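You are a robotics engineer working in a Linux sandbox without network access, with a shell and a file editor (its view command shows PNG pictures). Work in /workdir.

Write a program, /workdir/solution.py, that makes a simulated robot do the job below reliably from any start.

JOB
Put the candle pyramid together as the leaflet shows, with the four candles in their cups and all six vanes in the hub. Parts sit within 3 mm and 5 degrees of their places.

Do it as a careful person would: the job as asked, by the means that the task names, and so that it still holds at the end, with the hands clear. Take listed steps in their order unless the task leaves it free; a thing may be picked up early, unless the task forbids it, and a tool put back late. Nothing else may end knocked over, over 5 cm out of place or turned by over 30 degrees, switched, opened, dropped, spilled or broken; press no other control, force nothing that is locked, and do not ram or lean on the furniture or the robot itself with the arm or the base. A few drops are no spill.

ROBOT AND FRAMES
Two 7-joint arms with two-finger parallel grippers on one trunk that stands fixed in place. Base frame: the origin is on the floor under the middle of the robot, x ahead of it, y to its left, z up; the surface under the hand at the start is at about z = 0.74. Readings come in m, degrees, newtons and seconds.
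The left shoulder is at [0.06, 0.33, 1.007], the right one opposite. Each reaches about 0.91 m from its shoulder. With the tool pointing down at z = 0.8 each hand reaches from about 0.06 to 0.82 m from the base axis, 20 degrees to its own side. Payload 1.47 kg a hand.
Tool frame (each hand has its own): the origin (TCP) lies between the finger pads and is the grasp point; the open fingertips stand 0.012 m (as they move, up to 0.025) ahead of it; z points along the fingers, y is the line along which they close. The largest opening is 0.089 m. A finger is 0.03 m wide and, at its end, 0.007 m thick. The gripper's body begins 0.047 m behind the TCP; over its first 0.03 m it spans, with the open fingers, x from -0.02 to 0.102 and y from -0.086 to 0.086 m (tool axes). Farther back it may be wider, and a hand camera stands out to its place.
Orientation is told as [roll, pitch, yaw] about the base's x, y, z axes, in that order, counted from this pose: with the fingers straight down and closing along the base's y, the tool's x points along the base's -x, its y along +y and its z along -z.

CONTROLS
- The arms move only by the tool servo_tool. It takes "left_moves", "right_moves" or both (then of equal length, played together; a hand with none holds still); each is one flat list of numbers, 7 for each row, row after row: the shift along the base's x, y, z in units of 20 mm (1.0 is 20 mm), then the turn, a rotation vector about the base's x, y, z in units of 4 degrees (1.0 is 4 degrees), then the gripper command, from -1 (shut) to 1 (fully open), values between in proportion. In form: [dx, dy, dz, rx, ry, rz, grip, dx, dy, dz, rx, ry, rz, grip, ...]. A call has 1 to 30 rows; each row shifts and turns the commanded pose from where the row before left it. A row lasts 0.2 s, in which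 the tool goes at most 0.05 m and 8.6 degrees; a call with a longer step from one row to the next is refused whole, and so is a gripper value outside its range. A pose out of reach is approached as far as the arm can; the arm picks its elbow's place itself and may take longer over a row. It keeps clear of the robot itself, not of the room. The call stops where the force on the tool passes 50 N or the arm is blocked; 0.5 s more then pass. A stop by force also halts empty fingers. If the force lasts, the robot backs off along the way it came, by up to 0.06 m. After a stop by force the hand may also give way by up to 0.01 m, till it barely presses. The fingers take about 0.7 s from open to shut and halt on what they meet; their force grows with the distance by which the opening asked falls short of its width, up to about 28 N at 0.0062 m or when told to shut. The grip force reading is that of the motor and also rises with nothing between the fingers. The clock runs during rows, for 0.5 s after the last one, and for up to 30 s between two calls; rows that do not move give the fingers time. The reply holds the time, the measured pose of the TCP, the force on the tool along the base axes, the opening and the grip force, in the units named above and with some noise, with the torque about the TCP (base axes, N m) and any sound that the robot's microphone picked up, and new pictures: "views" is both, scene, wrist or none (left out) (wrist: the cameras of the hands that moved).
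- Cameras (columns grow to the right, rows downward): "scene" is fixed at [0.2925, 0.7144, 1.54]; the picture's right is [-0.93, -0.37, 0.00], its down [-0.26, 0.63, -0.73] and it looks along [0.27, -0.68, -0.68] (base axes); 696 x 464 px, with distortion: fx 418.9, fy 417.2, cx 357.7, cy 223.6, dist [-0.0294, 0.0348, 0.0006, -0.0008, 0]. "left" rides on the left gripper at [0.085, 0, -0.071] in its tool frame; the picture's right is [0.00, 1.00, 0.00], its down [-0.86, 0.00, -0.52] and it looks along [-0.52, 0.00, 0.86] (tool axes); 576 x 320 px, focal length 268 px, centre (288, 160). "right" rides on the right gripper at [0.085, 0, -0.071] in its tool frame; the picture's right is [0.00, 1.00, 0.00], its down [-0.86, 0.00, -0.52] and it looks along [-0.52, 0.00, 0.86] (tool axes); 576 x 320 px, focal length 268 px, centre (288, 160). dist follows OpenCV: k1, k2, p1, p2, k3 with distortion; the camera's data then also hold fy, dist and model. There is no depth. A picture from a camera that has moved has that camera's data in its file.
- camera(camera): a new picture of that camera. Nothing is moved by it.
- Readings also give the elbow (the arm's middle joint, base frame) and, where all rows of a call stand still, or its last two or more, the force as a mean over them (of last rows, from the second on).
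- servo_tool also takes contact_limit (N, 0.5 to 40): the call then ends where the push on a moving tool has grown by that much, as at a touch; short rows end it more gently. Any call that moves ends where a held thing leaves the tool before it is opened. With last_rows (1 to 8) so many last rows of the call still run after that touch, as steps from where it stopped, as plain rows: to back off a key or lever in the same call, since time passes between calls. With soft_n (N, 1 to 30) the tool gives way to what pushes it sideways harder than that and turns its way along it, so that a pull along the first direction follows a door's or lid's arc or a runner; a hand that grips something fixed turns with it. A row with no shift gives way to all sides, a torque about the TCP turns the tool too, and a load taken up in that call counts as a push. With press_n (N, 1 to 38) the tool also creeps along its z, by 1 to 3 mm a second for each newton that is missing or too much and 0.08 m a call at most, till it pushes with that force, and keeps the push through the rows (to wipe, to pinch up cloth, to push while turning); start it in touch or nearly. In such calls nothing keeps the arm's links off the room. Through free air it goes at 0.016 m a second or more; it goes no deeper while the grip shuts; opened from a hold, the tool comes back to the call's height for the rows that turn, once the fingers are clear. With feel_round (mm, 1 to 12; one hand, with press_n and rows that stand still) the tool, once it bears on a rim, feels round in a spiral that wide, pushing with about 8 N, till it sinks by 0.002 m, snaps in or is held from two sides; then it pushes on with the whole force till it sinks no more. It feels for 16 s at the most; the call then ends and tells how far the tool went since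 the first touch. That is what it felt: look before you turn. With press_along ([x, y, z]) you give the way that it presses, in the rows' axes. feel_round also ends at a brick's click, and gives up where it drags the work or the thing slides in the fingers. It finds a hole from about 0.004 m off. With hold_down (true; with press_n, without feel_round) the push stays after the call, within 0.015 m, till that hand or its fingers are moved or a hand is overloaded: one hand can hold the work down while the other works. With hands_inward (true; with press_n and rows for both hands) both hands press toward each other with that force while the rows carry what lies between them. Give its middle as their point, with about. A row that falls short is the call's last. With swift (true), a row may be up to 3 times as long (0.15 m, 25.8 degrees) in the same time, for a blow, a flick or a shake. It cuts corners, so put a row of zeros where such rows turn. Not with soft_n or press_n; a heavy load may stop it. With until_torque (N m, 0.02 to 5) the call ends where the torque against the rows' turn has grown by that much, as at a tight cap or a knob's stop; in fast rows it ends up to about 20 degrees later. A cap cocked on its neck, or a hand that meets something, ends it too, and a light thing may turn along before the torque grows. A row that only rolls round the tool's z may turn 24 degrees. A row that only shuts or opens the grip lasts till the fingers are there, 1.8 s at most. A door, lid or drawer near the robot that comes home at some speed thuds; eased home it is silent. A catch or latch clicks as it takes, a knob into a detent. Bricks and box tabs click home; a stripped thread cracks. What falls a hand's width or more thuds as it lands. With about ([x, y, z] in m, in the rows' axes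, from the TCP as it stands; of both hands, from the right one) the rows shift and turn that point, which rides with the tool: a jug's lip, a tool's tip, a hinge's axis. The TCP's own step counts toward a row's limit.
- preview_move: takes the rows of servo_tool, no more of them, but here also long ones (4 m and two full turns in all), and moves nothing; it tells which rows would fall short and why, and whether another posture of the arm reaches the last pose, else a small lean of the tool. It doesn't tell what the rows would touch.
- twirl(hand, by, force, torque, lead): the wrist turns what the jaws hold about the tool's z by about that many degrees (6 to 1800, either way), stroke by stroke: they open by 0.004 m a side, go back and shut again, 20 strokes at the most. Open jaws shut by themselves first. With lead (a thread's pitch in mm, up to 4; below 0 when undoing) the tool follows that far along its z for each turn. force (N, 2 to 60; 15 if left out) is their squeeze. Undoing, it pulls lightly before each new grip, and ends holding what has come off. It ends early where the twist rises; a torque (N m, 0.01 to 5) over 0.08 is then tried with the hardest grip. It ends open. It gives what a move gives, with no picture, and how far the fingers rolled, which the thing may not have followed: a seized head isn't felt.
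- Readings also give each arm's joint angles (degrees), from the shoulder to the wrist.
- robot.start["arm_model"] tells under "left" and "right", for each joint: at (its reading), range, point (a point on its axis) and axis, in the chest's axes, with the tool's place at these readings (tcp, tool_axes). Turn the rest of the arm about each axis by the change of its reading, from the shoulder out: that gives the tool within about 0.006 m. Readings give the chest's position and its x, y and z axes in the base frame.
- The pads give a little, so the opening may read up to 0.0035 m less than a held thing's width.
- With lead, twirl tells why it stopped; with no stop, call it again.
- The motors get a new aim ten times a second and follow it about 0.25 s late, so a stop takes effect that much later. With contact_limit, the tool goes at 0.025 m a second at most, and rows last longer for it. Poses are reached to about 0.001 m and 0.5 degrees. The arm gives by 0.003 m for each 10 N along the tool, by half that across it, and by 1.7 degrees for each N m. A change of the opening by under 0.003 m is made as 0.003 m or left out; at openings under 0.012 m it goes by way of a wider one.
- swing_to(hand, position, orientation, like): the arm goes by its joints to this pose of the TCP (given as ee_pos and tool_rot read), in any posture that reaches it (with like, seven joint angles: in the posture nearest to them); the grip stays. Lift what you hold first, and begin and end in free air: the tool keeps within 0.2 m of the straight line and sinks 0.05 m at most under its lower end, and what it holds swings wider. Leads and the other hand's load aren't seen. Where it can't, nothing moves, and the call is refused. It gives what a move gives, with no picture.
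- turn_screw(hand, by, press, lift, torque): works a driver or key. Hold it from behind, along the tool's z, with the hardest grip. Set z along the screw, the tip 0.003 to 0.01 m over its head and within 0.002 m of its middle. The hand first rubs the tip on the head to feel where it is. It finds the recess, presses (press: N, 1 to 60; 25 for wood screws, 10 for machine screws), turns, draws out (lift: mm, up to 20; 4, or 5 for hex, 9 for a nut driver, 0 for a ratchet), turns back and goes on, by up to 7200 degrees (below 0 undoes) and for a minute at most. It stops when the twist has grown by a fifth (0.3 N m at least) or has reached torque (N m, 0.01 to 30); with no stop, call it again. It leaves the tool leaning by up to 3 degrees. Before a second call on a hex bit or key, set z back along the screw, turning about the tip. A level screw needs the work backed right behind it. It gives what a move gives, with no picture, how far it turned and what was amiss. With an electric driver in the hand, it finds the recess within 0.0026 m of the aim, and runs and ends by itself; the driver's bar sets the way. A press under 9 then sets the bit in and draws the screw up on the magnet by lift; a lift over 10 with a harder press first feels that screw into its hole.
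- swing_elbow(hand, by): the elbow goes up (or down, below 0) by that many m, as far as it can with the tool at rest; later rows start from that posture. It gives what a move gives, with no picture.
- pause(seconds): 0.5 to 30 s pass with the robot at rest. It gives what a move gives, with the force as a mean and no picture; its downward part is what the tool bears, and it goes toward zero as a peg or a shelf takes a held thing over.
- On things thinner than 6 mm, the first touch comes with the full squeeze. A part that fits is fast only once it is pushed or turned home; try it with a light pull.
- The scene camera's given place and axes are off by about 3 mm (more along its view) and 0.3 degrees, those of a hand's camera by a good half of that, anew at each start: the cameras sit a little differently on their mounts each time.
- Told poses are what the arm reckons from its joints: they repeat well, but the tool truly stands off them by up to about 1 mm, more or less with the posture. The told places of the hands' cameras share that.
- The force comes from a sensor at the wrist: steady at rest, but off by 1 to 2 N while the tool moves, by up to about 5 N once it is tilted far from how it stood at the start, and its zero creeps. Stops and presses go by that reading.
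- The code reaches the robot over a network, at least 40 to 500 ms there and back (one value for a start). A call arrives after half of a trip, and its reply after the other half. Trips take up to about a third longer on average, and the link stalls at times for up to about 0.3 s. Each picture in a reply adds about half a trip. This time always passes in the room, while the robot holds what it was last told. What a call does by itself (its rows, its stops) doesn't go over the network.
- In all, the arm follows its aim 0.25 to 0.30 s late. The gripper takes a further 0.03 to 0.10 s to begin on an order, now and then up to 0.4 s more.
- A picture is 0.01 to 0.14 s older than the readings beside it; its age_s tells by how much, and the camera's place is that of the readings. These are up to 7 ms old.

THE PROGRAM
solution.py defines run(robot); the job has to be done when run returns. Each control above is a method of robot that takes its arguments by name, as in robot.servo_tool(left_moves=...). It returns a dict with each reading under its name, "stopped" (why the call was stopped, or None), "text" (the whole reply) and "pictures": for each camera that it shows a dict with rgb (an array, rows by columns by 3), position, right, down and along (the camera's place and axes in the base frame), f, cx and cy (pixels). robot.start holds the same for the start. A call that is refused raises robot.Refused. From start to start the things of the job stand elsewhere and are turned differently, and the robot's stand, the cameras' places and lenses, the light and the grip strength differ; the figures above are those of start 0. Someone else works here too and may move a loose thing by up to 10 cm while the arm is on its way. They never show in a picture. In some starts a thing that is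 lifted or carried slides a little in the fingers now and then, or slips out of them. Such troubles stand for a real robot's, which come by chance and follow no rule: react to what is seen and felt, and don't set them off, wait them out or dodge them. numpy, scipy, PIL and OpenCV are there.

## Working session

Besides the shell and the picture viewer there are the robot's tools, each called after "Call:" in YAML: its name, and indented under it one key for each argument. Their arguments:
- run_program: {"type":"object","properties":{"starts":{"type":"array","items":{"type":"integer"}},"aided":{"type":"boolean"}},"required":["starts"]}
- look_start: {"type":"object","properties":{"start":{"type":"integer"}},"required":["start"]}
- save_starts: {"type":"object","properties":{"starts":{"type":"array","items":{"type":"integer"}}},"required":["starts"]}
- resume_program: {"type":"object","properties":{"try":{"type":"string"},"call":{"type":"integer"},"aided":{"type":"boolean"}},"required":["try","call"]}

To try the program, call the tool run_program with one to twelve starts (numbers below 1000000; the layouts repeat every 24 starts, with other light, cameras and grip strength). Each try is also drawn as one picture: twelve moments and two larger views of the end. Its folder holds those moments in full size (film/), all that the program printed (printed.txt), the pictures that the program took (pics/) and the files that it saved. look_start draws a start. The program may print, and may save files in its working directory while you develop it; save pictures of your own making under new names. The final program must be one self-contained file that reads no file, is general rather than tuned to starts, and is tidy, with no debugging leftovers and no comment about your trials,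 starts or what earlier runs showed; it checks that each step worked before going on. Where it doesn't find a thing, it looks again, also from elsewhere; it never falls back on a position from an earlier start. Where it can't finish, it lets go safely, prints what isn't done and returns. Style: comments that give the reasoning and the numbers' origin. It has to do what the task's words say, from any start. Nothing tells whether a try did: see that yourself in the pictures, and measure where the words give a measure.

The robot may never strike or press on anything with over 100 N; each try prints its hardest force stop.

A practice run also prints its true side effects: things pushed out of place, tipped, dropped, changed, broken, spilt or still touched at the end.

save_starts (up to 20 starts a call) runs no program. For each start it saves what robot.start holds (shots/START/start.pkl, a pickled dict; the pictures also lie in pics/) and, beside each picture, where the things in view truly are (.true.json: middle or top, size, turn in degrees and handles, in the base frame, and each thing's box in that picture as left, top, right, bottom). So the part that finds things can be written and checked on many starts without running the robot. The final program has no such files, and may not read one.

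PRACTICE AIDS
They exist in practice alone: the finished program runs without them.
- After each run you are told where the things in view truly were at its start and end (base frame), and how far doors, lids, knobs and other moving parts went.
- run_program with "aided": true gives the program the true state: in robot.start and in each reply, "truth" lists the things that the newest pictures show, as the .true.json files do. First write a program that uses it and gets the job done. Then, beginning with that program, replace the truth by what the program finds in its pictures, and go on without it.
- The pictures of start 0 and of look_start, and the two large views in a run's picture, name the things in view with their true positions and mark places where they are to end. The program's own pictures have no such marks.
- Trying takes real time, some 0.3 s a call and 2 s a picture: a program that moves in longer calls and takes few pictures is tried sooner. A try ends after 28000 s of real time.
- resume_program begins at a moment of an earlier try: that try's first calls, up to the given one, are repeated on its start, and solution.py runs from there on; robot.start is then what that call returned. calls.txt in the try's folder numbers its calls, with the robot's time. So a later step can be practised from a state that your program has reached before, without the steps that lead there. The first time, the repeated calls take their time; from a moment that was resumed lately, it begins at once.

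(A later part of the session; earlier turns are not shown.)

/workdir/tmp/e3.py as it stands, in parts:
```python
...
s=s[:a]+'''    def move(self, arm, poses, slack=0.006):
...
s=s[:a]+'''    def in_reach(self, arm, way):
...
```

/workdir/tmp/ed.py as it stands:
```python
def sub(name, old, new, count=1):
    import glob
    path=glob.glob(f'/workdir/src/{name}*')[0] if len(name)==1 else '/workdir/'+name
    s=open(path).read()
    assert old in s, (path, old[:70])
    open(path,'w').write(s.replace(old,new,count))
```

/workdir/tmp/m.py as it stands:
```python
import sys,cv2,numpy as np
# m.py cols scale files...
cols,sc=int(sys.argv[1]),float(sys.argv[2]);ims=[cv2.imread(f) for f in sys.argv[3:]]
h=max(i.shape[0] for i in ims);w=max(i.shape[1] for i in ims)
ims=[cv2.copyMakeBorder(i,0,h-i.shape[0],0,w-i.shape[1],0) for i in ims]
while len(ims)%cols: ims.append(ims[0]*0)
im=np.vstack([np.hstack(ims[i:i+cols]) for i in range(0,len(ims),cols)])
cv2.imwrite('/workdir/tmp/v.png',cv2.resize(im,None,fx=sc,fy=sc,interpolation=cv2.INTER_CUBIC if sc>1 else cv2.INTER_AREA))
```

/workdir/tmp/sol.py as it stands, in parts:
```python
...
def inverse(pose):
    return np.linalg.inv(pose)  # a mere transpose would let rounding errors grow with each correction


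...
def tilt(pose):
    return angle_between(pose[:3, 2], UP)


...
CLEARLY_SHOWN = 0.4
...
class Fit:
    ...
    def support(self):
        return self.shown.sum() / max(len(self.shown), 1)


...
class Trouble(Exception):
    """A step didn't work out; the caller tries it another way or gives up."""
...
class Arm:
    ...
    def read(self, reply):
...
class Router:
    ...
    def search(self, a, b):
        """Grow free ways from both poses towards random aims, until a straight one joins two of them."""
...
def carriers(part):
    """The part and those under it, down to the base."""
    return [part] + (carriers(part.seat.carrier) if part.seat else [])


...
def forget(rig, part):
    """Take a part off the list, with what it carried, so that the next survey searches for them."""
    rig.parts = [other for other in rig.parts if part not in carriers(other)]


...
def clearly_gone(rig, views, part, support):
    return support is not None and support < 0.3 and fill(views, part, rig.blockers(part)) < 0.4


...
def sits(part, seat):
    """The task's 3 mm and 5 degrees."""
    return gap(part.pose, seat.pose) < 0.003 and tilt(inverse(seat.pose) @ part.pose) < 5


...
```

View /workdir/runs/044_start5004/film.png

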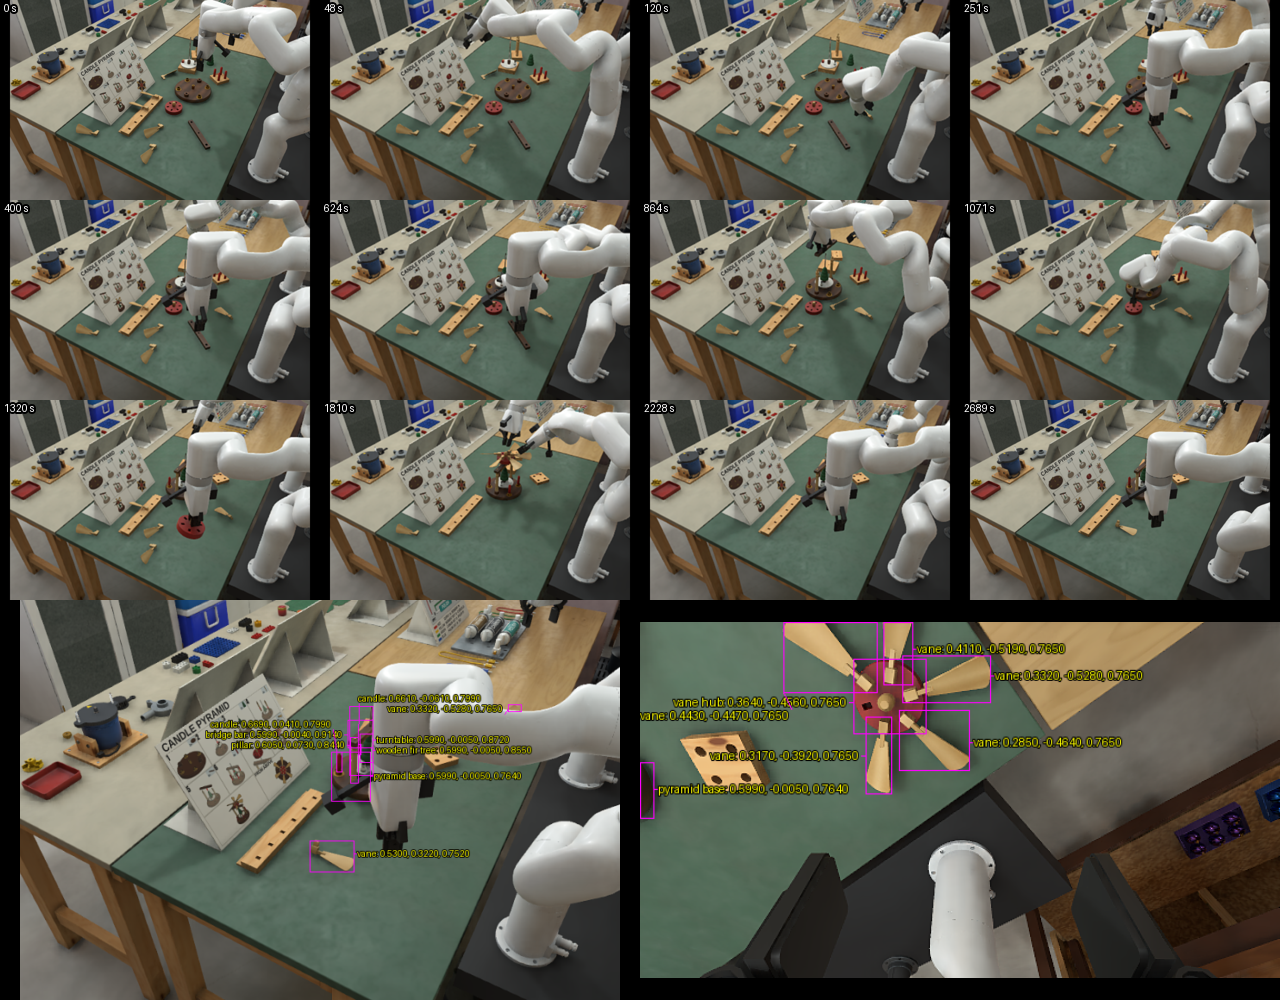

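```bash
cd /workdir && R=runs/044_start5004; sed -n 1609,1872p $R/log.txt | awk '{print NR+1608": "$0}' | grep -v " base \| bar  " | awk '/ fit /{c=0} / vane  +sup/{c++; if(c>1) next} {print}' | sed 's/  */ /g' | cut -c1-170
```

```text
1609: CHECKPOINT 27 seated 15 t 1810.0 cpu 140 rss 207
1610: rows right 22 err [-0.5, 1.3, 0.1, 0.3, 0.0, 0.2] F [0.4 0.4 0.4] w 15.9 t 1822.5
1611: rows left 21 err [0.4, 0.5, 0.3, 0.1, 0.0, 0.1] F [ 0.6 -0.6 0.3] w 25.5 t 1827.7
1612: take vane left price 10.7 grip [-4.3, -25.9, -11.9, -68.0, 89.6, 63.3] w 15 second 
1613: fit 239 views [273] offs []
1614: vane sup 0.66 n 324 fill 0.99 d [0.5, 0.5, -0.5, -0.8, -1.8, -0.7] T [0.7, 0.1, -0.8] tilt 79.2/80.0
1615: rows left 6 err [0.2, -0.2, 0.1, 0.0, -0.1, -0.2] F [ 0.6 -0.5 -0.1] w 25.5 t 1831.2
1616: rows left 12 err [0.2, -0.1, -0.3, 0.0, 0.0, 0.0] F [ 0.6 -0.5 0.1] w 25.5 t 1834.3
1617: rows left 3 err [-0.2, -0.7, -1.2, 0.1, -0.1, 0.0] F [ 1.5 -0.4 2.7] w 12.6 t 1835.8
1618: rows left 9 err [0.0, 0.8, 1.4, -0.1, 0.1, 0.0] F [ 0.4 -0.4 -0.3] w 12.6 t 1838.3
1619: weight vane 0.30 False
1620: rows left 29 err [-0.8, 1.0, 0.0, 0.0, 0.0, 0.5] F [ 0.2 -0.7 0.6] w 12.6 ELB [-138. -79. -44.] t 1846.7
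1621: rows left 1 err [-0.5, 0.1, 0.0, -0.1, 0.2, -0.4] F [ 0.4 -0.4 0.8] w 12.6 t 1848.1
1622: rows right 22 err [-0.3, 0.8, -0.9, -0.2, 0.2, -0.1] F [0.3 0.2 0.3] w 28.1 t 1853.4
1623: fit 240 views [274, 275] offs [[1.1, 1.3, -0.5]]
1624: vane sup 0.48 n 441 fill 0.67 d [-0.4, -1.9, 1.8, -4.8, -11.2, 3.4] T [0.9, -5.4, 5.4] tilt 38.2/45.0
1625: guess vane [2.0, 1.0, 1.2, -1.3, -1.1, 6.3] [0.49, 0.53, 0.49, 0.55, 0.48, 0.6, 0.47, 0.35, 0.25, 0.25, 0.18, 0.22]
1626: fit 241 views [274, 275] offs [[1.1, 0.3, 0.3]]
1627: vane sup 0.73 n 482 fill 0.77 d [-0.5, 0.1, -0.1, -0.1, 0.0, 0.7] T [-0.6, -1.6, -0.9] tilt 44.6/45.0
1628: rows right 7 err [-1.1, -0.3, 0.4, 0.3, -0.5, 0.0] F [0.5 0.6 0. ] w 28.1 t 1858.1
1629: rows right 12 err [0.6, -0.4, 0.7, -0.2, 0.2, -0.1] F [ 0.6 -0.9 0.1] w 28.1 t 1861.2
1630: rows right 3 err [-0.4, 0.1, 0.0, -0.1, -0.1, 0.0] F [ 0.7 -1.4 0. ] w 11.8 t 1862.6
1631: rows left 3 err [0.1, -0.1, 0.0, 0.0, 0.0, 0.0] F [-0.2 -0.4 0.5] w 25.9 t 1864.1
1632: rows left 11 err [-0.5, -0.2, 0.3, 0.0, 0.0, 0.0] F [ 0.4 -0.6 0.3] w 25.9 ELB [-97. -26. -17.] t 1867.0
1633: rows left 30 err [-0.6, 0.4, 0.4, 0.2, 0.0, 0.1] F [ 1. -1.5 -0.8] w 25.9 t 1874.2
1634: rows left 15 err [-0.4, 0.5, 0.4, -0.2, -0.3, 0.2] F [ 0.5 -0.8 -0.3] w 25.9 t 1878.1
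1635: rows right 23 err [0.1, -0.2, -0.2, 0.2, 0.1, 0.4] F [0. 0.1 0.3] w 11.8 t 1883.8
1636: rows left 17 err [0.7, -0.4, 0.1, 0.0, 0.3, -0.4] F [ 0.3 -1.7 -1. ] w 88.8 t 1888.1
1637: guess hub [0.4, 0.3, 0.8, 0.1, -0.1, 0.1] [0.64, 0.45, 0.45, 0.49, 0.44]
1638: fit 242 views [276, 277] offs [[-0.8, -1.3, -0.4]]
1639: vane sup 0.77 n 364 fill 0.83 d [0.5, -0.5, 0.3, -0.3, -0.1, 0.6] T [0.6, -0.8, -0.2] tilt 0.9/1.0
1640: hub sup 0.73 n 335 fill 0.68 d [-0.3, 0.2, -1.2, -0.8, -0.4, -0.1] T [0.5, 0.3, 0.0] tilt 0.9/2.0
1648: rows right 7 err [-0.4, -0.2, 0.0, -0.1, 0.2, -0.1] F [0.1 0.2 0.6] w 11.8 t 1892.1
1649: fit 243 views [278, 279] offs [[-1.0, -1.3, -0.8]]
1650: vane sup 0.79 n 330 fill 0.76 d [0.1, -0.1, -0.1, -0.1, -0.1, -0.1] T [0.7, -1.5, -0.5] tilt 0.8/1.0
1651: hub sup 0.68 n 331 fill 0.70 d [-0.2, 0.2, -1.1, -0.8, -0.4, 0.1] T [0.6, 0.3, 0.2] tilt 0.9/2.0
1659: rows right 21 err [-1.2, 0.5, -2.9, -0.1, -0.1, 0.0] F [0.4 0. 4.2] w 11.8 t 1898.0
1660: lowered: [0.4, 0.5, 0.1, 0.2, 0.1, 0.2] F [0.4 0. 4.2]
1661: rows right 2 err [0.4, 0.0, 0.8, 0.0, 0.0, 0.0] F [ 0.4 -0.1 4.3] w 11.8 t 1899.1
1662: rows right 2 err [0.3, -0.9, 0.9, 0.0, 0.0, 0.0] F [0.5 0.2 3.8] w 11.8 t 1900.2
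1663: rows right 2 err [0.3, 0.1, 0.8, 0.1, 0.1, 0.0] F [0.5 0.2 3.1] w 11.8 t 1901.3
1664: rows right 2 err [0.2, 0.1, 0.7, 0.0, 0.0, 0.0] F [0.3 0.3 1.5] w 11.8 t 1902.4
1665: fit 244 views [280, 281] offs [[-0.8, -1.2, -1.0]]
1666: vane sup 0.83 n 272 fill 0.80 d [-2.6, 0.2, 2.7, 1.5, -0.5, -0.1] T [3.6, -3.7, -2.0] tilt 1.9/1.0
1667: hub sup 0.62 n 346 fill 0.75 d [-0.5, 1.1, -0.7, 1.2, 0.1, -0.1] T [0.2, -0.1, 0.3] tilt 1.3/1.0
1675: measured [3.7, 0.2, -0.8, -1.9, -2.4, -0.1] F [0.3 0.3 1.5]
1676: rows right 7 err [0.2, 0.4, 0.0, 0.1, 0.0, 0.0] F [0.2 0.6 0.3] w 11.8 t 1905.5
1677: rows right 4 err [0.2, 0.0, -0.2, 0.0, -0.2, -0.4] F [0.2 0.5 0.6] w 11.8 t 1906.9
1678: fit 245 views [282, 283] offs [[-1.0, -1.2, -0.8]]
1679: vane sup 0.77 n 347 fill 0.75 d [2.5, 0.0, -2.4, -1.0, 0.4, 0.1] T [0.4, -0.9, -0.5] tilt 2.0/2.0
1680: hub sup 0.67 n 338 fill 0.74 d [-0.2, 0.5, -0.9, 0.2, -0.1, 0.1] T [-0.1, 0.1, 0.3] tilt 0.3/1.0
1688: rows right 4 err [0.1, -0.3, 0.3, -0.2, -0.1, 0.4] F [0. 0.2 0.3] w 11.8 t 1909.4
1689: fit 246 views [284, 285] offs [[-0.9, -1.2, -0.7]]
1690: vane sup 0.78 n 340 fill 0.75 d [0.2, 0.0, 0.1, -0.4, 0.0, -0.1] T [1.2, -0.9, -0.0] tilt 0.9/1.0
1691: hub sup 0.71 n 348 fill 0.71 d [-0.3, 0.2, -1.2, 0.1, 0.1, 0.1] T [-0.2, 0.1, 0.1] tilt 0.1/1.0
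1699: rows right 21 err [-1.7, 0.6, -2.8, -0.2, -0.1, 0.1] F [0.4 0.1 4.6] w 11.8 t 1915.3
1700: lowered: [1.0, 0.7, 0.2, 1.1, -0.2, -0.4] F [0.4 0.1 4.6]
1701: rows right 2 err [0.6, -0.2, 0.8, 0.0, 0.1, -0.1] F [0.4 0.1 3.4] w 11.8 t 1916.4
1702: rows right 2 err [0.0, 0.0, 0.8, 0.0, 0.0, 0.0] F [0.4 0. 3.7] w 11.8 t 1917.5
1703: rows right 2 err [0.3, -0.1, 0.7, 0.1, 0.0, 0.0] F [0.3 0.1 3.1] w 11.8 t 1918.7
1704: rows right 2 err [0.2, 0.0, 0.8, 0.1, 0.0, 0.0] F [0.2 0.2 1.4] w 11.8 t 1919.8
1705: fit 247 views [286, 287] offs [[-1.0, -1.4, -0.9]]
1706: vane sup 0.81 n 277 fill 0.79 d [-2.9, 0.2, 2.8, 1.8, -0.6, -0.2] T [3.8, -3.3, -2.1] tilt 1.0/1.0
1707: hub sup 0.60 n 333 fill 0.79 d [0.0, 0.9, -0.5, 1.3, 0.0, -0.3] T [0.3, 0.0, 0.4] tilt 1.3/1.0
1715: measured [4.1, -0.1, -1.4, -1.4, -1.8, -0.4] F [0.2 0.2 1.4]
1716: rows right 7 err [0.2, 0.0, -0.1, -0.1, 0.0, 0.0] F [0. 0.2 0.3] w 11.8 t 1923.0
1717: rows right 4 err [0.6, 0.1, -0.1, 0.3, 0.2, -0.4] F [0.3 0.3 0.4] w 11.8 t 1924.5
1718: fit 248 views [288, 289] offs [[-1.1, -1.0, -0.6]]
1719: vane sup 0.81 n 327 fill 0.78 d [2.7, -0.5, -2.9, -1.2, 0.6, 0.2] T [0.4, -1.8, -0.7] tilt 2.4/3.0
1720: hub sup 0.68 n 359 fill 0.75 d [-0.1, 0.6, -0.8, 0.4, -0.2, 0.1] T [0.1, -0.2, 0.1] tilt 0.5/0.0
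1728: rows right 4 err [-0.7, -0.1, -0.2, -0.1, -0.1, 0.2] F [0. 0.5 0.3] w 11.8 t 1926.9
1729: fit 249 views [290, 291] offs [[-1.1, -1.4, -0.9]]
1730: vane sup 0.82 n 327 fill 0.75 d [0.0, 0.0, -0.4, -0.4, 0.1, 0.1] T [0.9, -1.4, -0.4] tilt 1.0/1.0
1731: hub sup 0.71 n 339 fill 0.74 d [0.0, 0.3, -1.2, 0.4, -0.2, 0.0] T [0.0, 0.1, 0.3] tilt 0.4/0.0
1739: rows right 21 err [-1.4, 0.5, -3.0, -0.1, -0.1, 0.1] F [ 0.2 -0.1 4.6] w 11.8 t 1932.8
1740: lowered: [0.6, 0.5, 0.2, 0.7, -0.1, -0.3] F [ 0.2 -0.1 4.6]
1741: rows right 2 err [0.3, 0.1, 0.8, 0.0, 0.0, 0.0] F [0.2 0. 4.4] w 11.8 t 1933.9
1742: rows right 2 err [0.3, -0.8, 0.7, 0.0, 0.1, 0.0] F [0. 0.1 3.3] w 11.8 t 1934.9
1743: rows right 2 err [0.9, 0.3, 0.4, 0.1, 0.0, -0.1] F [0.3 0.1 3. ] w 11.8 t 1936.0
1744: rows right 2 err [0.3, -0.1, 0.8, 0.0, 0.0, 0.0] F [0. 0.2 1.6] w 11.8 t 1937.1
1745: fit 250 views [292, 293] offs [[-1.1, -1.5, -1.0]]
1746: vane sup 0.78 n 277 fill 0.80 d [-3.3, 0.6, 3.4, 1.7, -0.7, -0.3] T [4.6, -3.8, -2.2] tilt 0.9/1.0
1747: hub sup 0.61 n 351 fill 0.80 d [-0.4, 1.2, -0.6, 1.2, 0.1, 0.7] T [0.8, 0.4, 0.4] tilt 1.3/1.0
1755: measured [4.3, -0.4, -1.5, -1.3, -1.6, -1.0] F [0. 0.2 1.6]
1756: rows right 7 err [0.0, -0.3, 0.5, 0.0, 0.0, 0.0] F [-0.1 0.1 0.3] w 11.8 t 1940.2
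1757: rows right 7 err [-1.0, 0.0, -0.3, 0.0, 0.0, 0.0] F [0. 0.3 0.1] w 11.8 t 1942.3
1758: rows left 17 err [0.7, 0.7, 0.6, 0.2, -0.2, -0.2] F [ 0.5 -0.9 -0.4] w 88.8 t 1946.5
1759: rows right 4 err [0.1, -0.2, -0.1, 0.0, 0.0, 0.1] F [0. 0.3 0.2] w 11.8 t 1948.1
1760: rows left 17 err [0.4, -0.4, 0.4, 0.0, 0.1, 0.5] F [ 0.1 -1.7 -0.7] w 88.8 t 1952.5
1761: guess hub [-0.1, -0.6, -0.2, -1.1, -0.3, 0.0] [0.65, 0.47, 0.42, 0.46, 0.48]
1762: fit 251 views [294, 295] offs [[-0.7, -0.9, -0.2]]
1763: vane sup 0.78 n 380 fill 0.86 d [3.4, 0.0, -3.2, -1.1, 0.7, 0.2] T [0.6, -0.9, -0.2] tilt 2.4/3.0
1764: hub sup 0.73 n 354 fill 0.76 d [-0.3, 0.2, -1.3, 0.2, 0.1, 0.0] T [-0.3, 0.2, 0.1] tilt 0.2/0.0
1772: rows right 7 err [0.4, 0.0, 0.2, -0.1, -0.3, 0.0] F [0. 0.4 0.5] w 11.8 t 1956.6
1773: fit 252 views [296, 297] offs [[-0.8, -1.3, -0.7]]
1774: vane sup 0.77 n 347 fill 0.78 d [-0.1, -0.2, -0.1, -0.5, 0.0, 0.1] T [0.7, -0.7, 0.0] tilt 0.6/1.0
1775: hub sup 0.70 n 337 fill 0.71 d [-0.2, 0.3, -1.2, 0.2, 0.0, -0.1] T [-0.3, 0.3, 0.2] tilt 0.2/0.0
1783: rows right 21 err [-1.6, 0.9, -3.1, 0.0, 0.1, 0.0] F [0.1 0.3 1.4] w 11.8 stopped in row 21 (right hand): the force on the tool changed by as much as t 1962.7
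1784: lowered: [0.7, 0.9, 0.5, 0.5, -0.1, 0.2] F [0.1 0.3 1.4]
1785: rows right 2 err [0.4, -1.1, -0.3, 0.0, 0.0, 0.0] F [-0.1 0.3 0.2] w 11.8 t 1963.8
1786: fit 253 views [298, 299] offs [[-0.7, -1.4, -1.1]]
1787: vane sup 0.78 n 284 fill 0.78 d [-2.5, 0.1, 2.7, 1.9, -0.6, -0.3] T [3.2, -3.2, -1.8] tilt 1.4/1.0
1788: hub sup 0.65 n 334 fill 0.77 d [-0.3, 0.3, -0.6, 0.3, -0.7, 0.2] T [0.2, -0.2, 0.5] tilt 0.8/1.0
1796: measured [3.6, -0.2, -0.9, -2.1, -0.5, -0.2] F [-0.1 0.3 0.2]
1797: rows right 7 err [0.3, 1.0, 0.6, 0.0, 0.0, 0.0] F [-0.1 0.3 0.2] w 11.8 t 1966.9
1798: rows right 4 err [-0.5, -0.2, -0.1, 0.2, 0.3, 0.2] F [0. 0.4 0.3] w 11.8 t 1968.4
1799: fit 254 views [300, 301] offs [[-0.5, -1.0, -0.5]]
1800: vane sup 0.78 n 352 fill 0.76 d [2.6, -0.4, -2.5, -1.4, 0.5, 0.3] T [0.3, -1.0, 0.0] tilt 2.2/3.0
1801: hub sup 0.68 n 359 fill 0.74 d [-0.1, 0.5, -0.9, 0.3, -0.1, 0.5] T [-0.2, 0.1, -0.0] tilt 0.3/0.0
1809: rows right 4 err [0.4, -0.2, -0.4, -0.4, -0.1, -0.1] F [0.1 0.2 0.4] w 11.8 t 1970.9
1810: fit 255 views [302, 303] offs [[-0.9, -1.2, -0.8]]
1811: vane sup 0.78 n 349 fill 0.75 d [-0.2, 0.1, -0.2, -0.5, 0.1, 0.0] T [1.3, -0.8, 0.3] tilt 1.1/1.0
1812: hub sup 0.70 n 327 fill 0.72 d [-0.1, 0.2, -1.1, 0.3, -0.1, -0.3] T [0.1, 0.1, 0.2] tilt 0.3/0.0
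1820: rows right 4 err [-0.3, 0.4, -0.2, 0.4, 0.1, -0.1] F [0.3 0.3 0.7] w 11.8 t 1973.3
1821: fit 256 views [304, 305] offs [[-0.7, -1.5, -0.7]]
1822: vane sup 0.78 n 347 fill 0.76 d [0.0, 0.2, 0.0, 0.0, 0.1, 0.1] T [0.6, -1.5, 0.2] tilt 0.5/0.0
1823: hub sup 0.72 n 341 fill 0.73 d [-0.1, 0.1, -1.2, 0.2, 0.1, 0.2] T [-0.1, 0.4, -0.0] tilt 0.2/0.0
1831: rows right 21 err [-1.3, 0.1, -4.6, -0.3, -0.4, 0.1] F [0.2 0.4 1.7] w 11.8 stopped in row 21 (right hand): the force on the tool changed by as much as t 1979.7
1832: lowered: [0.2, 0.3, 1.8, 0.0, -0.2, -0.3] F [0.2 0.4 1.7]
1833: rows right 2 err [0.3, -0.1, 0.7, 0.0, 0.1, 0.0] F [0.2 0.5 1. ] w 11.8 t 1980.8
1834: fit 257 views [306, 307] offs [[-1.0, -1.3, -0.7]]
1835: vane sup 0.68 n 287 fill 0.80 d [-4.6, 0.1, 5.2, 1.9, 2.9, -0.5] T [4.4, -3.2, -2.2] tilt 3.5/3.0
1836: hub sup 0.65 n 348 fill 0.79 d [-0.3, 1.1, -0.6, 1.3, 0.4, 0.4] T [0.2, 0.4, 0.1] tilt 1.4/1.0
1844: measured [4.9, -0.7, -1.2, -2.3, 1.6, -0.7] F [0.2 0.5 1. ]
1845: rows right 7 err [-0.1, -0.3, 0.0, 0.0, -0.1, 0.0] F [ 0.1 0.3 -0.7] w 11.8 t 1983.9
1846: rows right 5 err [-0.4, 0.0, -0.5, 0.3, 0.2, 0.1] F [ 0.2 -0.3 -1. ] w 11.8 t 1985.6
1847: fit 258 views [308, 309] offs [[0.8, -0.6, 0.2]]
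1848: vane sup 0.59 n 372 fill 0.83 d [2.7, -0.1, -3.2, -1.1, 0.8, 0.8] T [1.8, -1.4, -0.7] tilt 2.8/3.0
1849: hub sup 0.15 n 334 fill 0.52 d [0.2, 0.4, -0.9, -0.1, 1.5, -1.4] T [3.1, -1.7, -18.9] tilt 1.5/2.0
1857: guess vane [1.0, 0.0, -1.0, -0.2, 0.4, 0.3] [0.61, 0.61, 0.61, 0.34, 0.33, 0.3, 0.38, 0.33, 0.38, 0.3, 0.28, 0.31]
1858: fit 259 views [308, 309] offs [[0.3, -0.7, -0.5]]
1859: vane sup 0.62 n 356 fill 0.82 d [0.4, 0.1, -0.5, 0.0, -0.1, 0.0] T [0.2, -0.4, -0.0] tilt 3.2/3.0
1860: hub sup 0.18 n 325 fill 0.48 d [0.3, 0.3, -0.4, -0.3, 0.6, 0.2] T [3.0, -1.7, -18.5] tilt 0.7/2.0
1868: rows right 7 err [0.9, 0.4, 0.2, 0.0, 0.1, 0.0] F [ 0. 0.2 -0.9] w 11.8 t 1991.2
1869: TROUBLE the hub isn't where it was
1870: CHECKPOINT 28 seated 15 t 1991.2 cpu 165 rss 207
1871: rows right 30 err [-0.1, 0.6, -0.3, -0.4, -0.1, -0.3] F [ 0.1 0.3 -0.7] w 11.8 t 1998.5
1872: rows right 4 err [-0.1, 0.3, 0.7, 0.1, 0.0, 0.1] F [ 0.1 0.5 -0.7] w 11.8 t 2000.2
```

```bash
cd /workdir && R=runs/044_start5004; python3 tmp/m.py 1 1.25 $R/fit243.jpg $R/fit244.jpg $R/fit258.jpg
```

```text
(no output)
```

View /workdir/tmp/v.png

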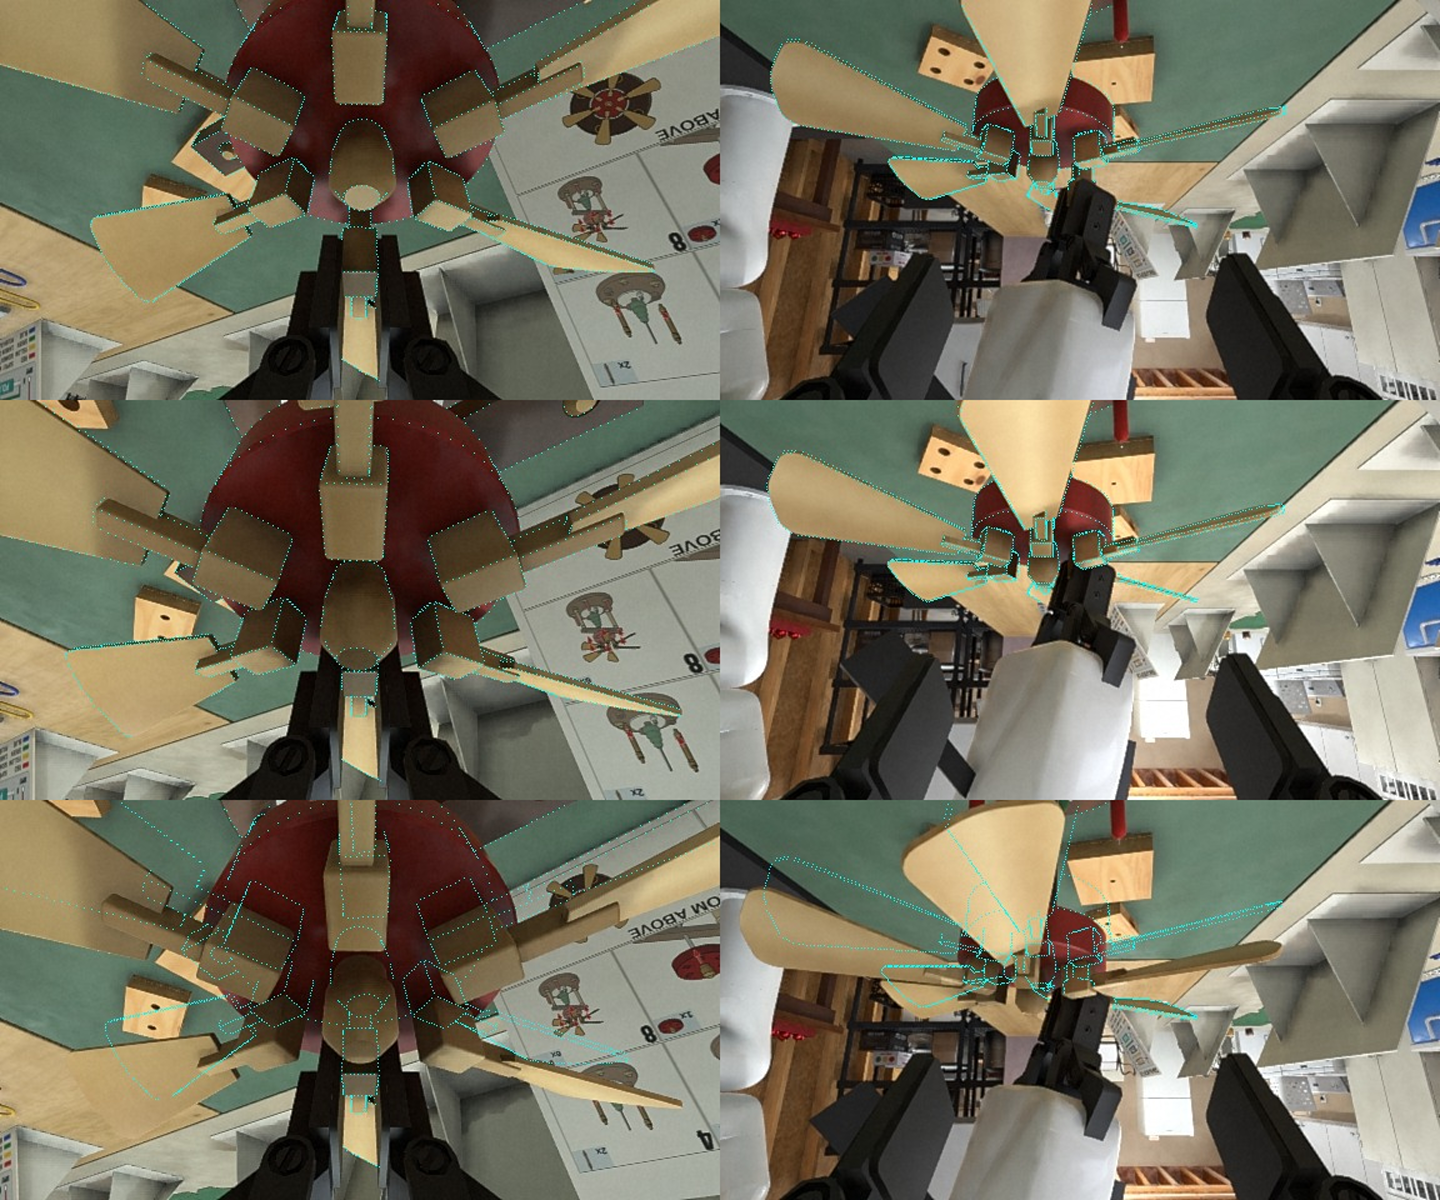

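```bash
cd /workdir && grep -n "HUB_BORE\|VANE_TENON\|BEARING" src/b_parts.py | head; python3 - <<'EOF'
import glob,re,numpy as np,collections
tot=collections.Counter();lat=collections.defaultdict(list)
for f in sorted(glob.glob('runs/0[2-4]*/log.txt')):
    if int(f[5:8])<22: continue
    kind=None;low=None;T=None;first=False
    for l in open(f):
        if l.startswith('take'): kind=l.split()[1]
        if 'lowered:' in l: low=eval(l[l.index('['):l.index(']')+1]);first=True
        if first and ' sup ' in l: T=l[l.index(' T ')+1:].strip() if ' T ' in l else '';first=False
        if 'measured' in l:
            m=np.array(eval(l[l.index('['):l.index(']')+1]));tot[kind]+=1
            ok=np.linalg.norm(m[:3])<3 and np.hypot(*m[3:5])<5
            if ok: lat[kind].append((np.hypot(*m[:2]),m[2],np.hypot(*m[3:5])))
            else: print(f[5:-8],kind,'low',low[:3],'meas',m.tolist(),T)
print(tot)
for k,v in lat.items():
    v=np.array(v);print(k,'lat',np.percentile(v[:,0],[50,95,100]).round(1),'z',np.percentile(v[:,1],[0,5,50,95,100]).round(1),'tilt',np.percentile(v[:,2],[50,95,100]).round(1))
EOF
```

```text
10:BASE_TOP, SOCKET_TOP, CUP_TOP, BEARING_TOP = 24, 41.3, 38, 47
13:HUB_TOP, HUB_BORE, SLOT_RADIUS = 21.7, 38, 31.2
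14:VANE_TENON = 15
27:    shape.paint("light").turned([(7.8, BASE_TOP), (7.8, BEARING_TOP)]).ring(7.8, BEARING_TOP).ring(4.5, BEARING_TOP)
87:    shape.box((-6, 6), (-4, 4), (2 - VANE_TENON, 0))
88:    return shape.paint(None).box((-4.5, 4.5), (-2.5, 2.5), (-VANE_TENON, 2 - VANE_TENON), edges=False)
022_start27 tree low [-1.0, 1.5, 160.1] meas [-0.7, -0.1, 161.3, 0.4, 0.2, 0.4] T [0.5, -0.6, 0.8] tilt 0.7/0.0
022_start27 tree low [0.0, 1.7, 157.4] meas [0.5, 0.7, 159.0, 0.2, -0.7, 0.1] T [1.0, -1.3, 1.4] tilt 0.4/0.0
022_start27 tree low [-1.2, 0.0, 156.0] meas [0.1, 0.6, 157.6, 0.2, 0.3, -0.1] T [0.5, -0.9, 0.9] tilt 0.6/0.0
022_start28 tree low [-0.6, -1.0, 160.1] meas [0.2, 0.0, 161.4, 0.0, 0.3, 0.5] T [0.1, 0.1, 0.9] tilt 0.1/0.0
022_start28 tree low [-1.3, -0.7, 157.9] meas [-0.2, 0.5, 159.4, -0.2, -0.1, 0.3] T [0.3, -0.3, -0.1] tilt 0.6/1.0
022_start28 tree low [-0.1, -1.6, 153.9] meas [-0.4, -0.7, 155.7, 0.7, 0.2, -0.2] T [0.2, -0.2, 0.1] tilt 0.4/0.0
027_start11 tree low [0.0, -0.3, 164.2] meas [-2.5, 0.3, 164.6, -0.6, 3.3, -1.6] T [-0.3, -0.2, 0.3] tilt 5.2/5.0
027_start11 tree low [0.4, -0.1, 164.8] meas [-0.2, 0.8, 165.0, -0.1, 0.6, 0.7] T [0.3, 0.4, 0.6] tilt 2.5/2.0
027_start11 tree low [0.0, -0.3, 164.2] meas [0.0, -0.5, 165.5, -0.2, 0.6, 0.0] T [0.3, 0.6, 0.8] tilt 2.5/2.0
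027_start16 bar low [-0.7, -4.2, 71.7] meas [-0.5, -3.8, 73.1, 0.0, -0.1, -0.2] T [1.3, 0.3, 0.3] tilt 0.1/0.0
027_start16 bar low [-0.8, -2.7, 72.3] meas [-0.7, -2.3, 72.9, 0.0, -0.2, -0.1] T [0.9, 0.2, -0.1] tilt 0.3/1.0
027_start21 candle low [0.1, 0.1, -0.3] meas [-1.4, -2.9, -2.2, -6.4, 3.4, 0.0] T [0.0, 0.4, 2.5] tilt 1.1/1.0
031_start49 candle low [0.4, 0.6, 10.7] meas [-0.6, -0.4, 11.9, -0.2, 0.0, -0.1] T [1.9, -0.9, 2.3] tilt 0.1/0.0
031_start53 candle low [0.4, 0.7, -0.2] meas [-0.1, 0.6, -4.5, 1.1, 0.2, -0.1] T [0.6, -0.3, 2.1] tilt 0.7/1.0
041_start3010 bar low [-1.8, -1.9, 72.5] meas [-1.8, -2.0, 73.3, -0.5, -0.1, -0.2] T [0.0, 0.4, 0.2] tilt 0.6/0.0
041_start3011 bar low [1.1, 2.3, 73.1] meas [0.2, 3.1, 73.7, -0.2, -0.3, 0.0] T [-0.3, 0.3, 0.6] tilt 0.4/0.0
041_start3012 candle low [-0.1, 0.1, -0.6] meas [3.3, -2.3, -1.2, 0.4, 0.7, 0.0] T [-3.3, -3.3, 0.4] tilt 0.8/0.0
041_start3012 candle low [0.7, 0.6, -0.6] meas [3.3, -2.2, -0.9, -0.2, -0.2, 0.4] T [-2.9, -3.9, 1.0] tilt 0.2/1.0
041_start3012 candle low [0.0, 0.6, -0.7] meas [2.5, -1.3, -1.5, -0.3, -0.1, -0.1] T [-2.6, -2.3, 1.5] tilt 0.3/1.0
041_start3030 candle low [0.4, -0.1, 0.2] meas [0.9, 1.4, -1.1, 6.8, -3.8, 0.4] T [-0.4, -0.0, 2.2] tilt 0.2/0.0
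044_start5004 vane low [0.4, 0.5, 0.1] meas [3.7, 0.2, -0.8, -1.9, -2.4, -0.1] T [3.6, -3.7, -2.0] tilt 1.9/1.0
044_start5004 vane low [1.0, 0.7, 0.2] meas [4.1, -0.1, -1.4, -1.4, -1.8, -0.4] T [3.8, -3.3, -2.1] tilt 1.0/1.0
044_start5004 vane low [0.6, 0.5, 0.2] meas [4.3, -0.4, -1.5, -1.3, -1.6, -1.0] T [4.6, -3.8, -2.2] tilt 0.9/1.0
044_start5004 vane low [0.7, 0.9, 0.5] meas [3.6, -0.2, -0.9, -2.1, -0.5, -0.2] T [3.2, -3.2, -1.8] tilt 1.4/1.0
044_start5004 vane low [0.2, 0.3, 1.8] meas [4.9, -0.7, -1.2, -2.3, 1.6, -0.7] T [4.4, -3.2, -2.2] tilt 3.5/3.0
Counter({'vane': 177, 'candle': 127, 'pillar': 60, 'tree': 41, 'bar': 34, 'turntable': 30, 'hub': 29})
turntable lat [0.3 1.4 2.2] z [-0.3 -0.2  0.5  0.9  1.2] tilt [0.3 0.6 0.8]
tree lat [0.7 1.  1.8] z [-0.1  0.3  1.   1.5  1.6] tilt [0.4 1.1 1.3]
pillar lat [0.3 0.7 1.5] z [-1.4 -1.3 -0.5  0.3  0.5] tilt [0.3 0.8 1.3]
bar lat [0.4 1.  1.3] z [-1.7 -1.7 -1.3 -0.   0.3] tilt [0.3 0.7 0.8]
candle lat [0.4 0.9 1.9] z [-1.3 -0.9  0.5  1.1  2.4] tilt [0.4 1.1 1.5]
hub lat [0.6 1.  1. ] z [-0.6 -0.6  0.3  0.6  0.8] tilt [0.3 0.5 0.6]
vane lat [0.4 0.7 0.8] z [-0.6  0.   0.7  1.5  2. ] tilt [0.8 1.7 2.4]
```

```bash
cd /workdir && grep -n "^def fill" -A14 src/*.py | cut -d- -f3- ; python3 - <<'EOF'
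import glob,re,numpy as np,collections
n=0
for f in sorted(glob.glob('runs/0[2-4]*/log.txt')):
    if int(f[5:8])<22: continue
    L=open(f).read().split('    fit ')
    for b in L[1:]:
        rows=[l.split() for l in b.splitlines()[1:] if ' sup ' in l]
        if len(rows)<2: continue
        n+=1
        S=[(r[0],float(r[2]),int(re.search(r'n\s*(\d+) fill',' '.join(r)).group(1)),float(r[r.index('fill')+1])) for r in rows]
        bad=[s for s in S[1:] if s[0] in('turntable','bar','hub') and s[2]>20 and s[1]<0.35]
        if bad: print(f[5:-8],b.split()[0],[s for s in S[:4]])
print(n)
EOF
```

```text
src/d_search.py:33:def fill(views, part, blockers=()):
    """How much of a part has its colour in the pictures; two thirds if none of it can be seen."""
    points, colours, weights = pattern(part.kind, 0)
    points = carry(part.pose, points[weights > 0])
    wanted = np.array([COLOURS.index(colour) for colour in colours[weights > 0]])
    right = seen = 0
    for view in views:
        visible = view.sees(points, blockers)
        found = view.labels[tuple(view.project(points[visible]).round().astype(int).T[::-1])]
        right, seen = right + np.sum(found == wanted[visible]), seen + np.count_nonzero(found)
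    return (right + 2) / (seen + 3)


def clashes(part, known):
    """Whether a find is a known thing over again, or a part sunk into one that has no hole for it."""
044_start5004 258 [('vane', 0.59, 372, 0.83), ('hub', 0.15, 334, 0.52), ('bar', 0.29, 85, 0.4), ('base', 0.7, 43, 0.88)]
044_start5004 259 [('vane', 0.62, 356, 0.82), ('hub', 0.18, 325, 0.48), ('bar', 0.3, 77, 0.46), ('base', 0.79, 35, 0.88)]
044_start5004 264 [('vane', 0.57, 468, 0.68), ('hub', 0.15, 368, 0.38), ('bar', 0.78, 102, 0.92), ('base', 0.81, 11, 0.67)]
044_start5004 265 [('vane', 0.57, 465, 0.69), ('hub', 0.15, 378, 0.37), ('bar', 0.81, 107, 0.92), ('base', 0.78, 10, 0.67)]
044_start5004 292 [('vane', 0.66, 306, 0.38), ('hub', 0.23, 266, 0.03), ('bar', 0.84, 68, 0.9), ('base', 0.78, 85, 0.8)]
044_start5004 306 [('vane', 0.71, 404, 0.76), ('hub', 0.24, 320, 0.03), ('bar', 0.88, 382, 0.95), ('base', 0.7, 255, 0.82)]
044_start5004 316 [('vane', 0.39, 314, 0.41), ('hub', 0.22, 315, 0.03), ('bar', 0.89, 360, 0.98), ('base', 0.71, 251, 0.83)]
044_start5004 317 [('vane', 0.45, 399, 0.37), ('hub', 0.26, 309, 0.04), ('bar', 0.87, 365, 0.98), ('base', 0.72, 262, 0.83)]
2649
```

```bash
cd /workdir && python3 - <<'EOF'
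import sys;sys.path.insert(0,'tmp')
from ed import sub
sub('h','''        carrier = self.seat.carrier
        if support[carrier] is not None and support[carrier] < CLEARLY_SHOWN:
            raise Trouble(f"the {carrier.kind} isn't where it was")
        for mark in self.marks[len(carriers(carrier)):]:
            if clearly_gone(self.rig, views, mark, support[mark]):
                forget(self.rig, mark)
                raise Trouble(f"a {mark.kind} has left its seat")
''','''        for mark in self.marks:
            rest_is_there = any((support[under] or 0) > CLEARLY_SHOWN for under in carriers(mark)[1:])
            if rest_is_there and clearly_gone(self.rig, views, mark, support[mark]):
                forget(self.rig, mark)
                raise Trouble(f"a {mark.kind} has left its seat")
        carrier = self.seat.carrier
        if support[carrier] is not None and support[carrier] < CLEARLY_SHOWN:
            raise Trouble(f"the {carrier.kind} isn't where it was")
''')
sub('h','''    def set_upright(self):
''','''    def is_down(self):
        """Only in its seat can a part come this far down, since all round it there is 8 mm or more of rim.
        So the height tells; the rest is measured poorly while seat and fingers hide most of the part."""
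        stance = inverse(self.seat.pose) @ self.part.pose
        return stance[2, 3] < 0.003 and np.linalg.norm(stance[:2, 3]) < 0.008 and tilt(stance) < 10

    def set_upright(self):
''')
sub('h','''            if sits(self.part, self.seat):
                if self.part.kind''','''            if self.is_down():
                if self.part.kind''')
EOF
grep -n "sits(" src/*.py; python3 build.py --resume runs/044_start5004 27
```

```text
src/h_work.py:156:def sits(part, seat):
src/h_work.py:295:        return (support is None or support > CLEARLY_SHOWN) and sits(self.part, self.seat)
call [['1107', '1810.0', 's', 'servo_tool'], ['1108', '1810.1', 's', 'camera']]
```

Call:
resume_program:
  try: "044_start5004"
  call: 1109
  aided: true

```text
start 5004: the program ran to its end; ended at 1963 s after 79 calls; force stops 0; side effects: none; picture: runs/045_start5004/film.png
truly, at the start (base frame, m): pyramid base middle [0.544, -0.011, 0.764], turned -93.0 degrees; turntable middle [0.672, -0.221, 0.854], turned -80.0 degrees; wooden fir tree middle [0.571, -0.343, 0.777], turned 92.0 degrees; pillar middle [0.676, -0.36, 0.825], turned -62.0 degrees; pillar middle [0.7, -0.404, 0.825], turned -62.0 degrees; bridge bar middle [0.379, 0.278, 0.747], turned 141.0 degrees; candle middle [0.448, -0.167, 0.781], turned -125.0 degrees; candle middle [0.486, -0.193, 0.781], turned -125.0 degrees; candle middle [0.422, -0.204, 0.781], turned -125.0 degrees; candle middle [0.46, -0.231, 0.781], turned -125.0 degrees; vane hub middle [0.567, 0.176, 0.765], turned -83.0 degrees; vane middle [0.848, 0.527, 0.753], turned 12.0 degrees; vane middle [0.525, 0.497, 0.753], turned 91.0 degrees; vane middle [0.578, 0.366, 0.753], turned 69.0 degrees; vane middle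 [0.723, 0.269, 0.763], turned 0.0 degrees; vane middle [0.736, -0.085, 0.753], turned -120.0 degrees
truly, at the end (base frame, m): pyramid base middle [0.599, -0.005, 0.764], turned -94.0 degrees; turntable middle [0.599, -0.004, 0.872], turned -174.0 degrees; wooden fir tree middle [0.599, -0.004, 0.855], turned -163.0 degrees; pillar middle [0.594, -0.083, 0.844], turned 116.0 degrees; pillar middle [0.605, 0.073, 0.844], turned -123.0 degrees; bridge bar middle [0.599, -0.005, 0.914], turned -94.0 degrees; candle middle [0.661, -0.061, 0.799], turned 94.0 degrees; candle middle [0.531, -0.051, 0.799], turned 28.0 degrees; candle middle [0.669, 0.041, 0.799], turned -114.0 degrees; candle middle [0.538, 0.051, 0.799], turned 56.0 degrees; vane hub middle [0.599, -0.004, 0.966], turned -94.0 degrees; vane middle [0.665, -0.048, 0.965], turned -34.0 degrees; vane middle [0.528, -0.038, 0.966], turned -154.0 degrees; vane middle [0.605, 0.075, 0.965], turned 86.0 degrees; vane middle [0.671, 0.031, 0.966], turned 26.0 degrees
The candle pyramid is put together.
```

```bash
cd /workdir && cp tmp/final_043.py solution.py; grep "measured\|lowered\|SEATED\|^take\|inspected vane" runs/045_start5004/log.txt; R=runs/044_start5004; grep -n "CHECKPOINT\|TROUBLE\|^take\|GONE\|FALLEN\|found base\|stopped" $R/log.txt | sed 's/  */ /g' | cut -c1-170 | head -40; grep -n "  base " $R/log.txt | head -5 | sed 's/  */ /g'
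```

```text
take vane left price 10.7 grip [-4.3, -25.9, -11.9, -68.0, 89.6, 63.3] w 15 second 
   lowered: [0.4, 0.5, 0.0, 0.3, -0.2, 0.5] F [0.6 0.7 4.1]
   measured [3.1, -0.3, -0.9, -1.6, -2.4, 0.2] F [0.3 0.3 1.3]
   SEATED vane [0.6, 0.2, 0.7, -0.5, -0.6, 0.2] 0.7200716
   inspected vane [0.77 0.83] [0.0, 0.0, 0.0, 0.0, 0.0, 0.0]
   inspected vane [0.71 0.74 0.84] [0.0, 0.0, 0.0, 0.0, 0.0, 0.0]
   inspected vane [0.8  0.89 0.67] [0.0, 0.0, 0.4, 0.0, -0.6, -0.2]
   inspected vane [0.9  0.91 0.67] [0.0, 0.0, 0.0, 0.0, 0.0, 0.0]
   inspected vane [0.76 0.71] [0.0, 0.0, 0.0, 0.0, 0.0, 0.0]
   inspected vane [0.88 0.77] [0.0, 0.0, 0.3, -0.1, -0.3, 0.2]
3:CHECKPOINT 1 seated 0 t 3.9 cpu 0 rss 87
38: found base 1.43 edges 0.72 [ 0.543 -0.011 0.764]
103: FALLEN tree 0.55 [ 0.571 -0.342 0.779] 0
192:take vane left price 5.8 grip [-4.2, 0.0, 31.0, 178.5, 0.0, 23.5] w 12 stop
212:take vane right price 8.2 grip [78.0, -20.0, 1.2, 0.0, -92.3, -154.5] w 2 stop
216: rows right 12 err [-1.1, 0.4, -12.7, 0.3, 0.0, 0.0] F [ 0.7 -0.5 1.6] w 14.4 stopped in row 10 (right hand): the force on the tool changed by as much as t 135.4
218:TROUBLE the right hand met something on its way to the vane
219:CHECKPOINT 2 seated 0 t 137.5 cpu 30 rss 207
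295:take vane left price 9.6 grip [90.3, -29.0, -3.6, -60.2, -27.0, 16.1] w 2 stop
307: rows left 10 err [-0.9, -1.8, -2.4, 0.0, 0.1, 0.0] F [-0.4 0.4 0.9] w 2.2 stopped in row 10 (left hand): the force on the tool changed by as much as t 227.7
313:CHECKPOINT 3 seated 0 t 233.7 cpu 48 rss 207
316:take turntable right price 0.1 grip [-1.7, -1.0, 205.9, -42.8, 159.8, 5.6] w 6 
334: rows right 23 err [-0.6, -0.7, -2.6, 0.0, 0.0, 0.0] F [0.1 0.3 0.1] w 5.9 stopped in row 23 (right hand): the force on the tool changed by as much as t 281.5
338:TROUBLE FALSE ALARM turntable
339:CHECKPOINT 4 seated 0 t 285.5 cpu 50 rss 207
441:CHECKPOINT 5 seated 1 t 362.0 cpu 58 rss 207
446:take tree right price 1.6 grip [-3.3, -5.7, 64.3, -69.2, 119.8, 28.7] w 32 
468: rows right 9 err [-2.9, 1.3, -2.6, 0.0, 0.0, -0.1] F [0. 0. 0.7] w 31.4 stopped in row 9 (right hand): the force on the tool changed by as much as t 426.2
473:TROUBLE FALSE ALARM tree
474:CHECKPOINT 6 seated 1 t 435.6 cpu 60 rss 207
475: rows right 30 err [-19.6, -109.4, 4.0, -2.6, -8.3, -34.2] F [-0.2 0.4 -0.1] w 0.0 stopped in row 25 (right hand): the held thing left the tool; the commanded t 441.3
476:TROUBLE the tree has slipped out of the right hand
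477:CHECKPOINT 7 seated 1 t 441.3 cpu 60 rss 207
545:take tree right price 5.4 grip [-15.4, 0.0, 57.3, 142.8, 0.0, 109.6] w 32 
551: rows right 9 err [1.3, 0.2, 2.3, 0.0, 0.1, 0.0] F [-0.1 -0.1 0.5] w 0.0 stopped in row 7 (right hand): the held thing left the tool; the commanded t 510.1
552:TROUBLE the tree has slipped out of the right hand
553:CHECKPOINT 8 seated 1 t 510.1 cpu 63 rss 207
621:take tree right price 5.4 grip [-15.4, 0.0, 57.3, 142.8, 0.0, 109.6] w 32 
647: rows right 9 err [2.2, -0.7, -1.2, 0.0, 0.1, -0.2] F [0.3 0.1 1.5] w 29.6 stopped in row 9 (right hand): the force on the tool changed by as much as t 612.0
662:CHECKPOINT 9 seated 2 t 618.3 cpu 68 rss 207
666:take pillar right price 0.1 grip [-2.0, 0.0, 144.0, 0.0, 165.0, 0.0] w 18 
691:TROUBLE FALSE ALARM pillar
692:CHECKPOINT 10 seated 2 t 677.8 cpu 71 rss 207
773:CHECKPOINT 11 seated 3 t 750.2 cpu 75 rss 207
777:take pillar right price 0.1 grip [1.2, -4.3, 145.1, -125.6, 96.4, 33.7] w 18 
834:CHECKPOINT 12 seated 4 t 825.1 cpu 85 rss 207
838:take bar left price 1.6 grip [46.4, 0.0, 30.3, 178.5, 0.0, -23.5] w 24 
870:TROUBLE FALSE ALARM bar
871:CHECKPOINT 13 seated 4 t 889.7 cpu 86 rss 207
954:CHECKPOINT 14 seated 5 t 968.0 cpu 89 rss 207
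238: base sup 0.14 n1851 fill 0.26 d [-0.1, 0.5, -0.2, 0.0, 0.0, -1.4] 
329: base sup 0.74 n 801 fill 0.61 d [-0.3, 0.7, 0.8, 0.0, 0.0, 0.0] T [0.3, 0.5, 0.3] tilt 0.1/0.0
333: base sup 0.73 n 764 fill 0.60 d [0.0, 0.1, 0.9, 0.0, 0.0, 0.0] T [0.4, 0.4, 0.4] tilt 0.0/0.0
353: base sup 0.71 n1566 fill 0.80 d [-0.1, -0.5, 0.0, 0.0, 0.0, 0.0] T [-0.1, 0.6, -0.5] tilt 0.0/0.0
420: base sup 0.71 n 879 fill 0.56 d [0.2, 0.3, 0.6, 0.0, 0.0, 0.0] T [0.2, 0.3, 0.1] tilt 0.0/0.0
```

```bash
cd /workdir && python3 build.py
```

```text
(no output)
```

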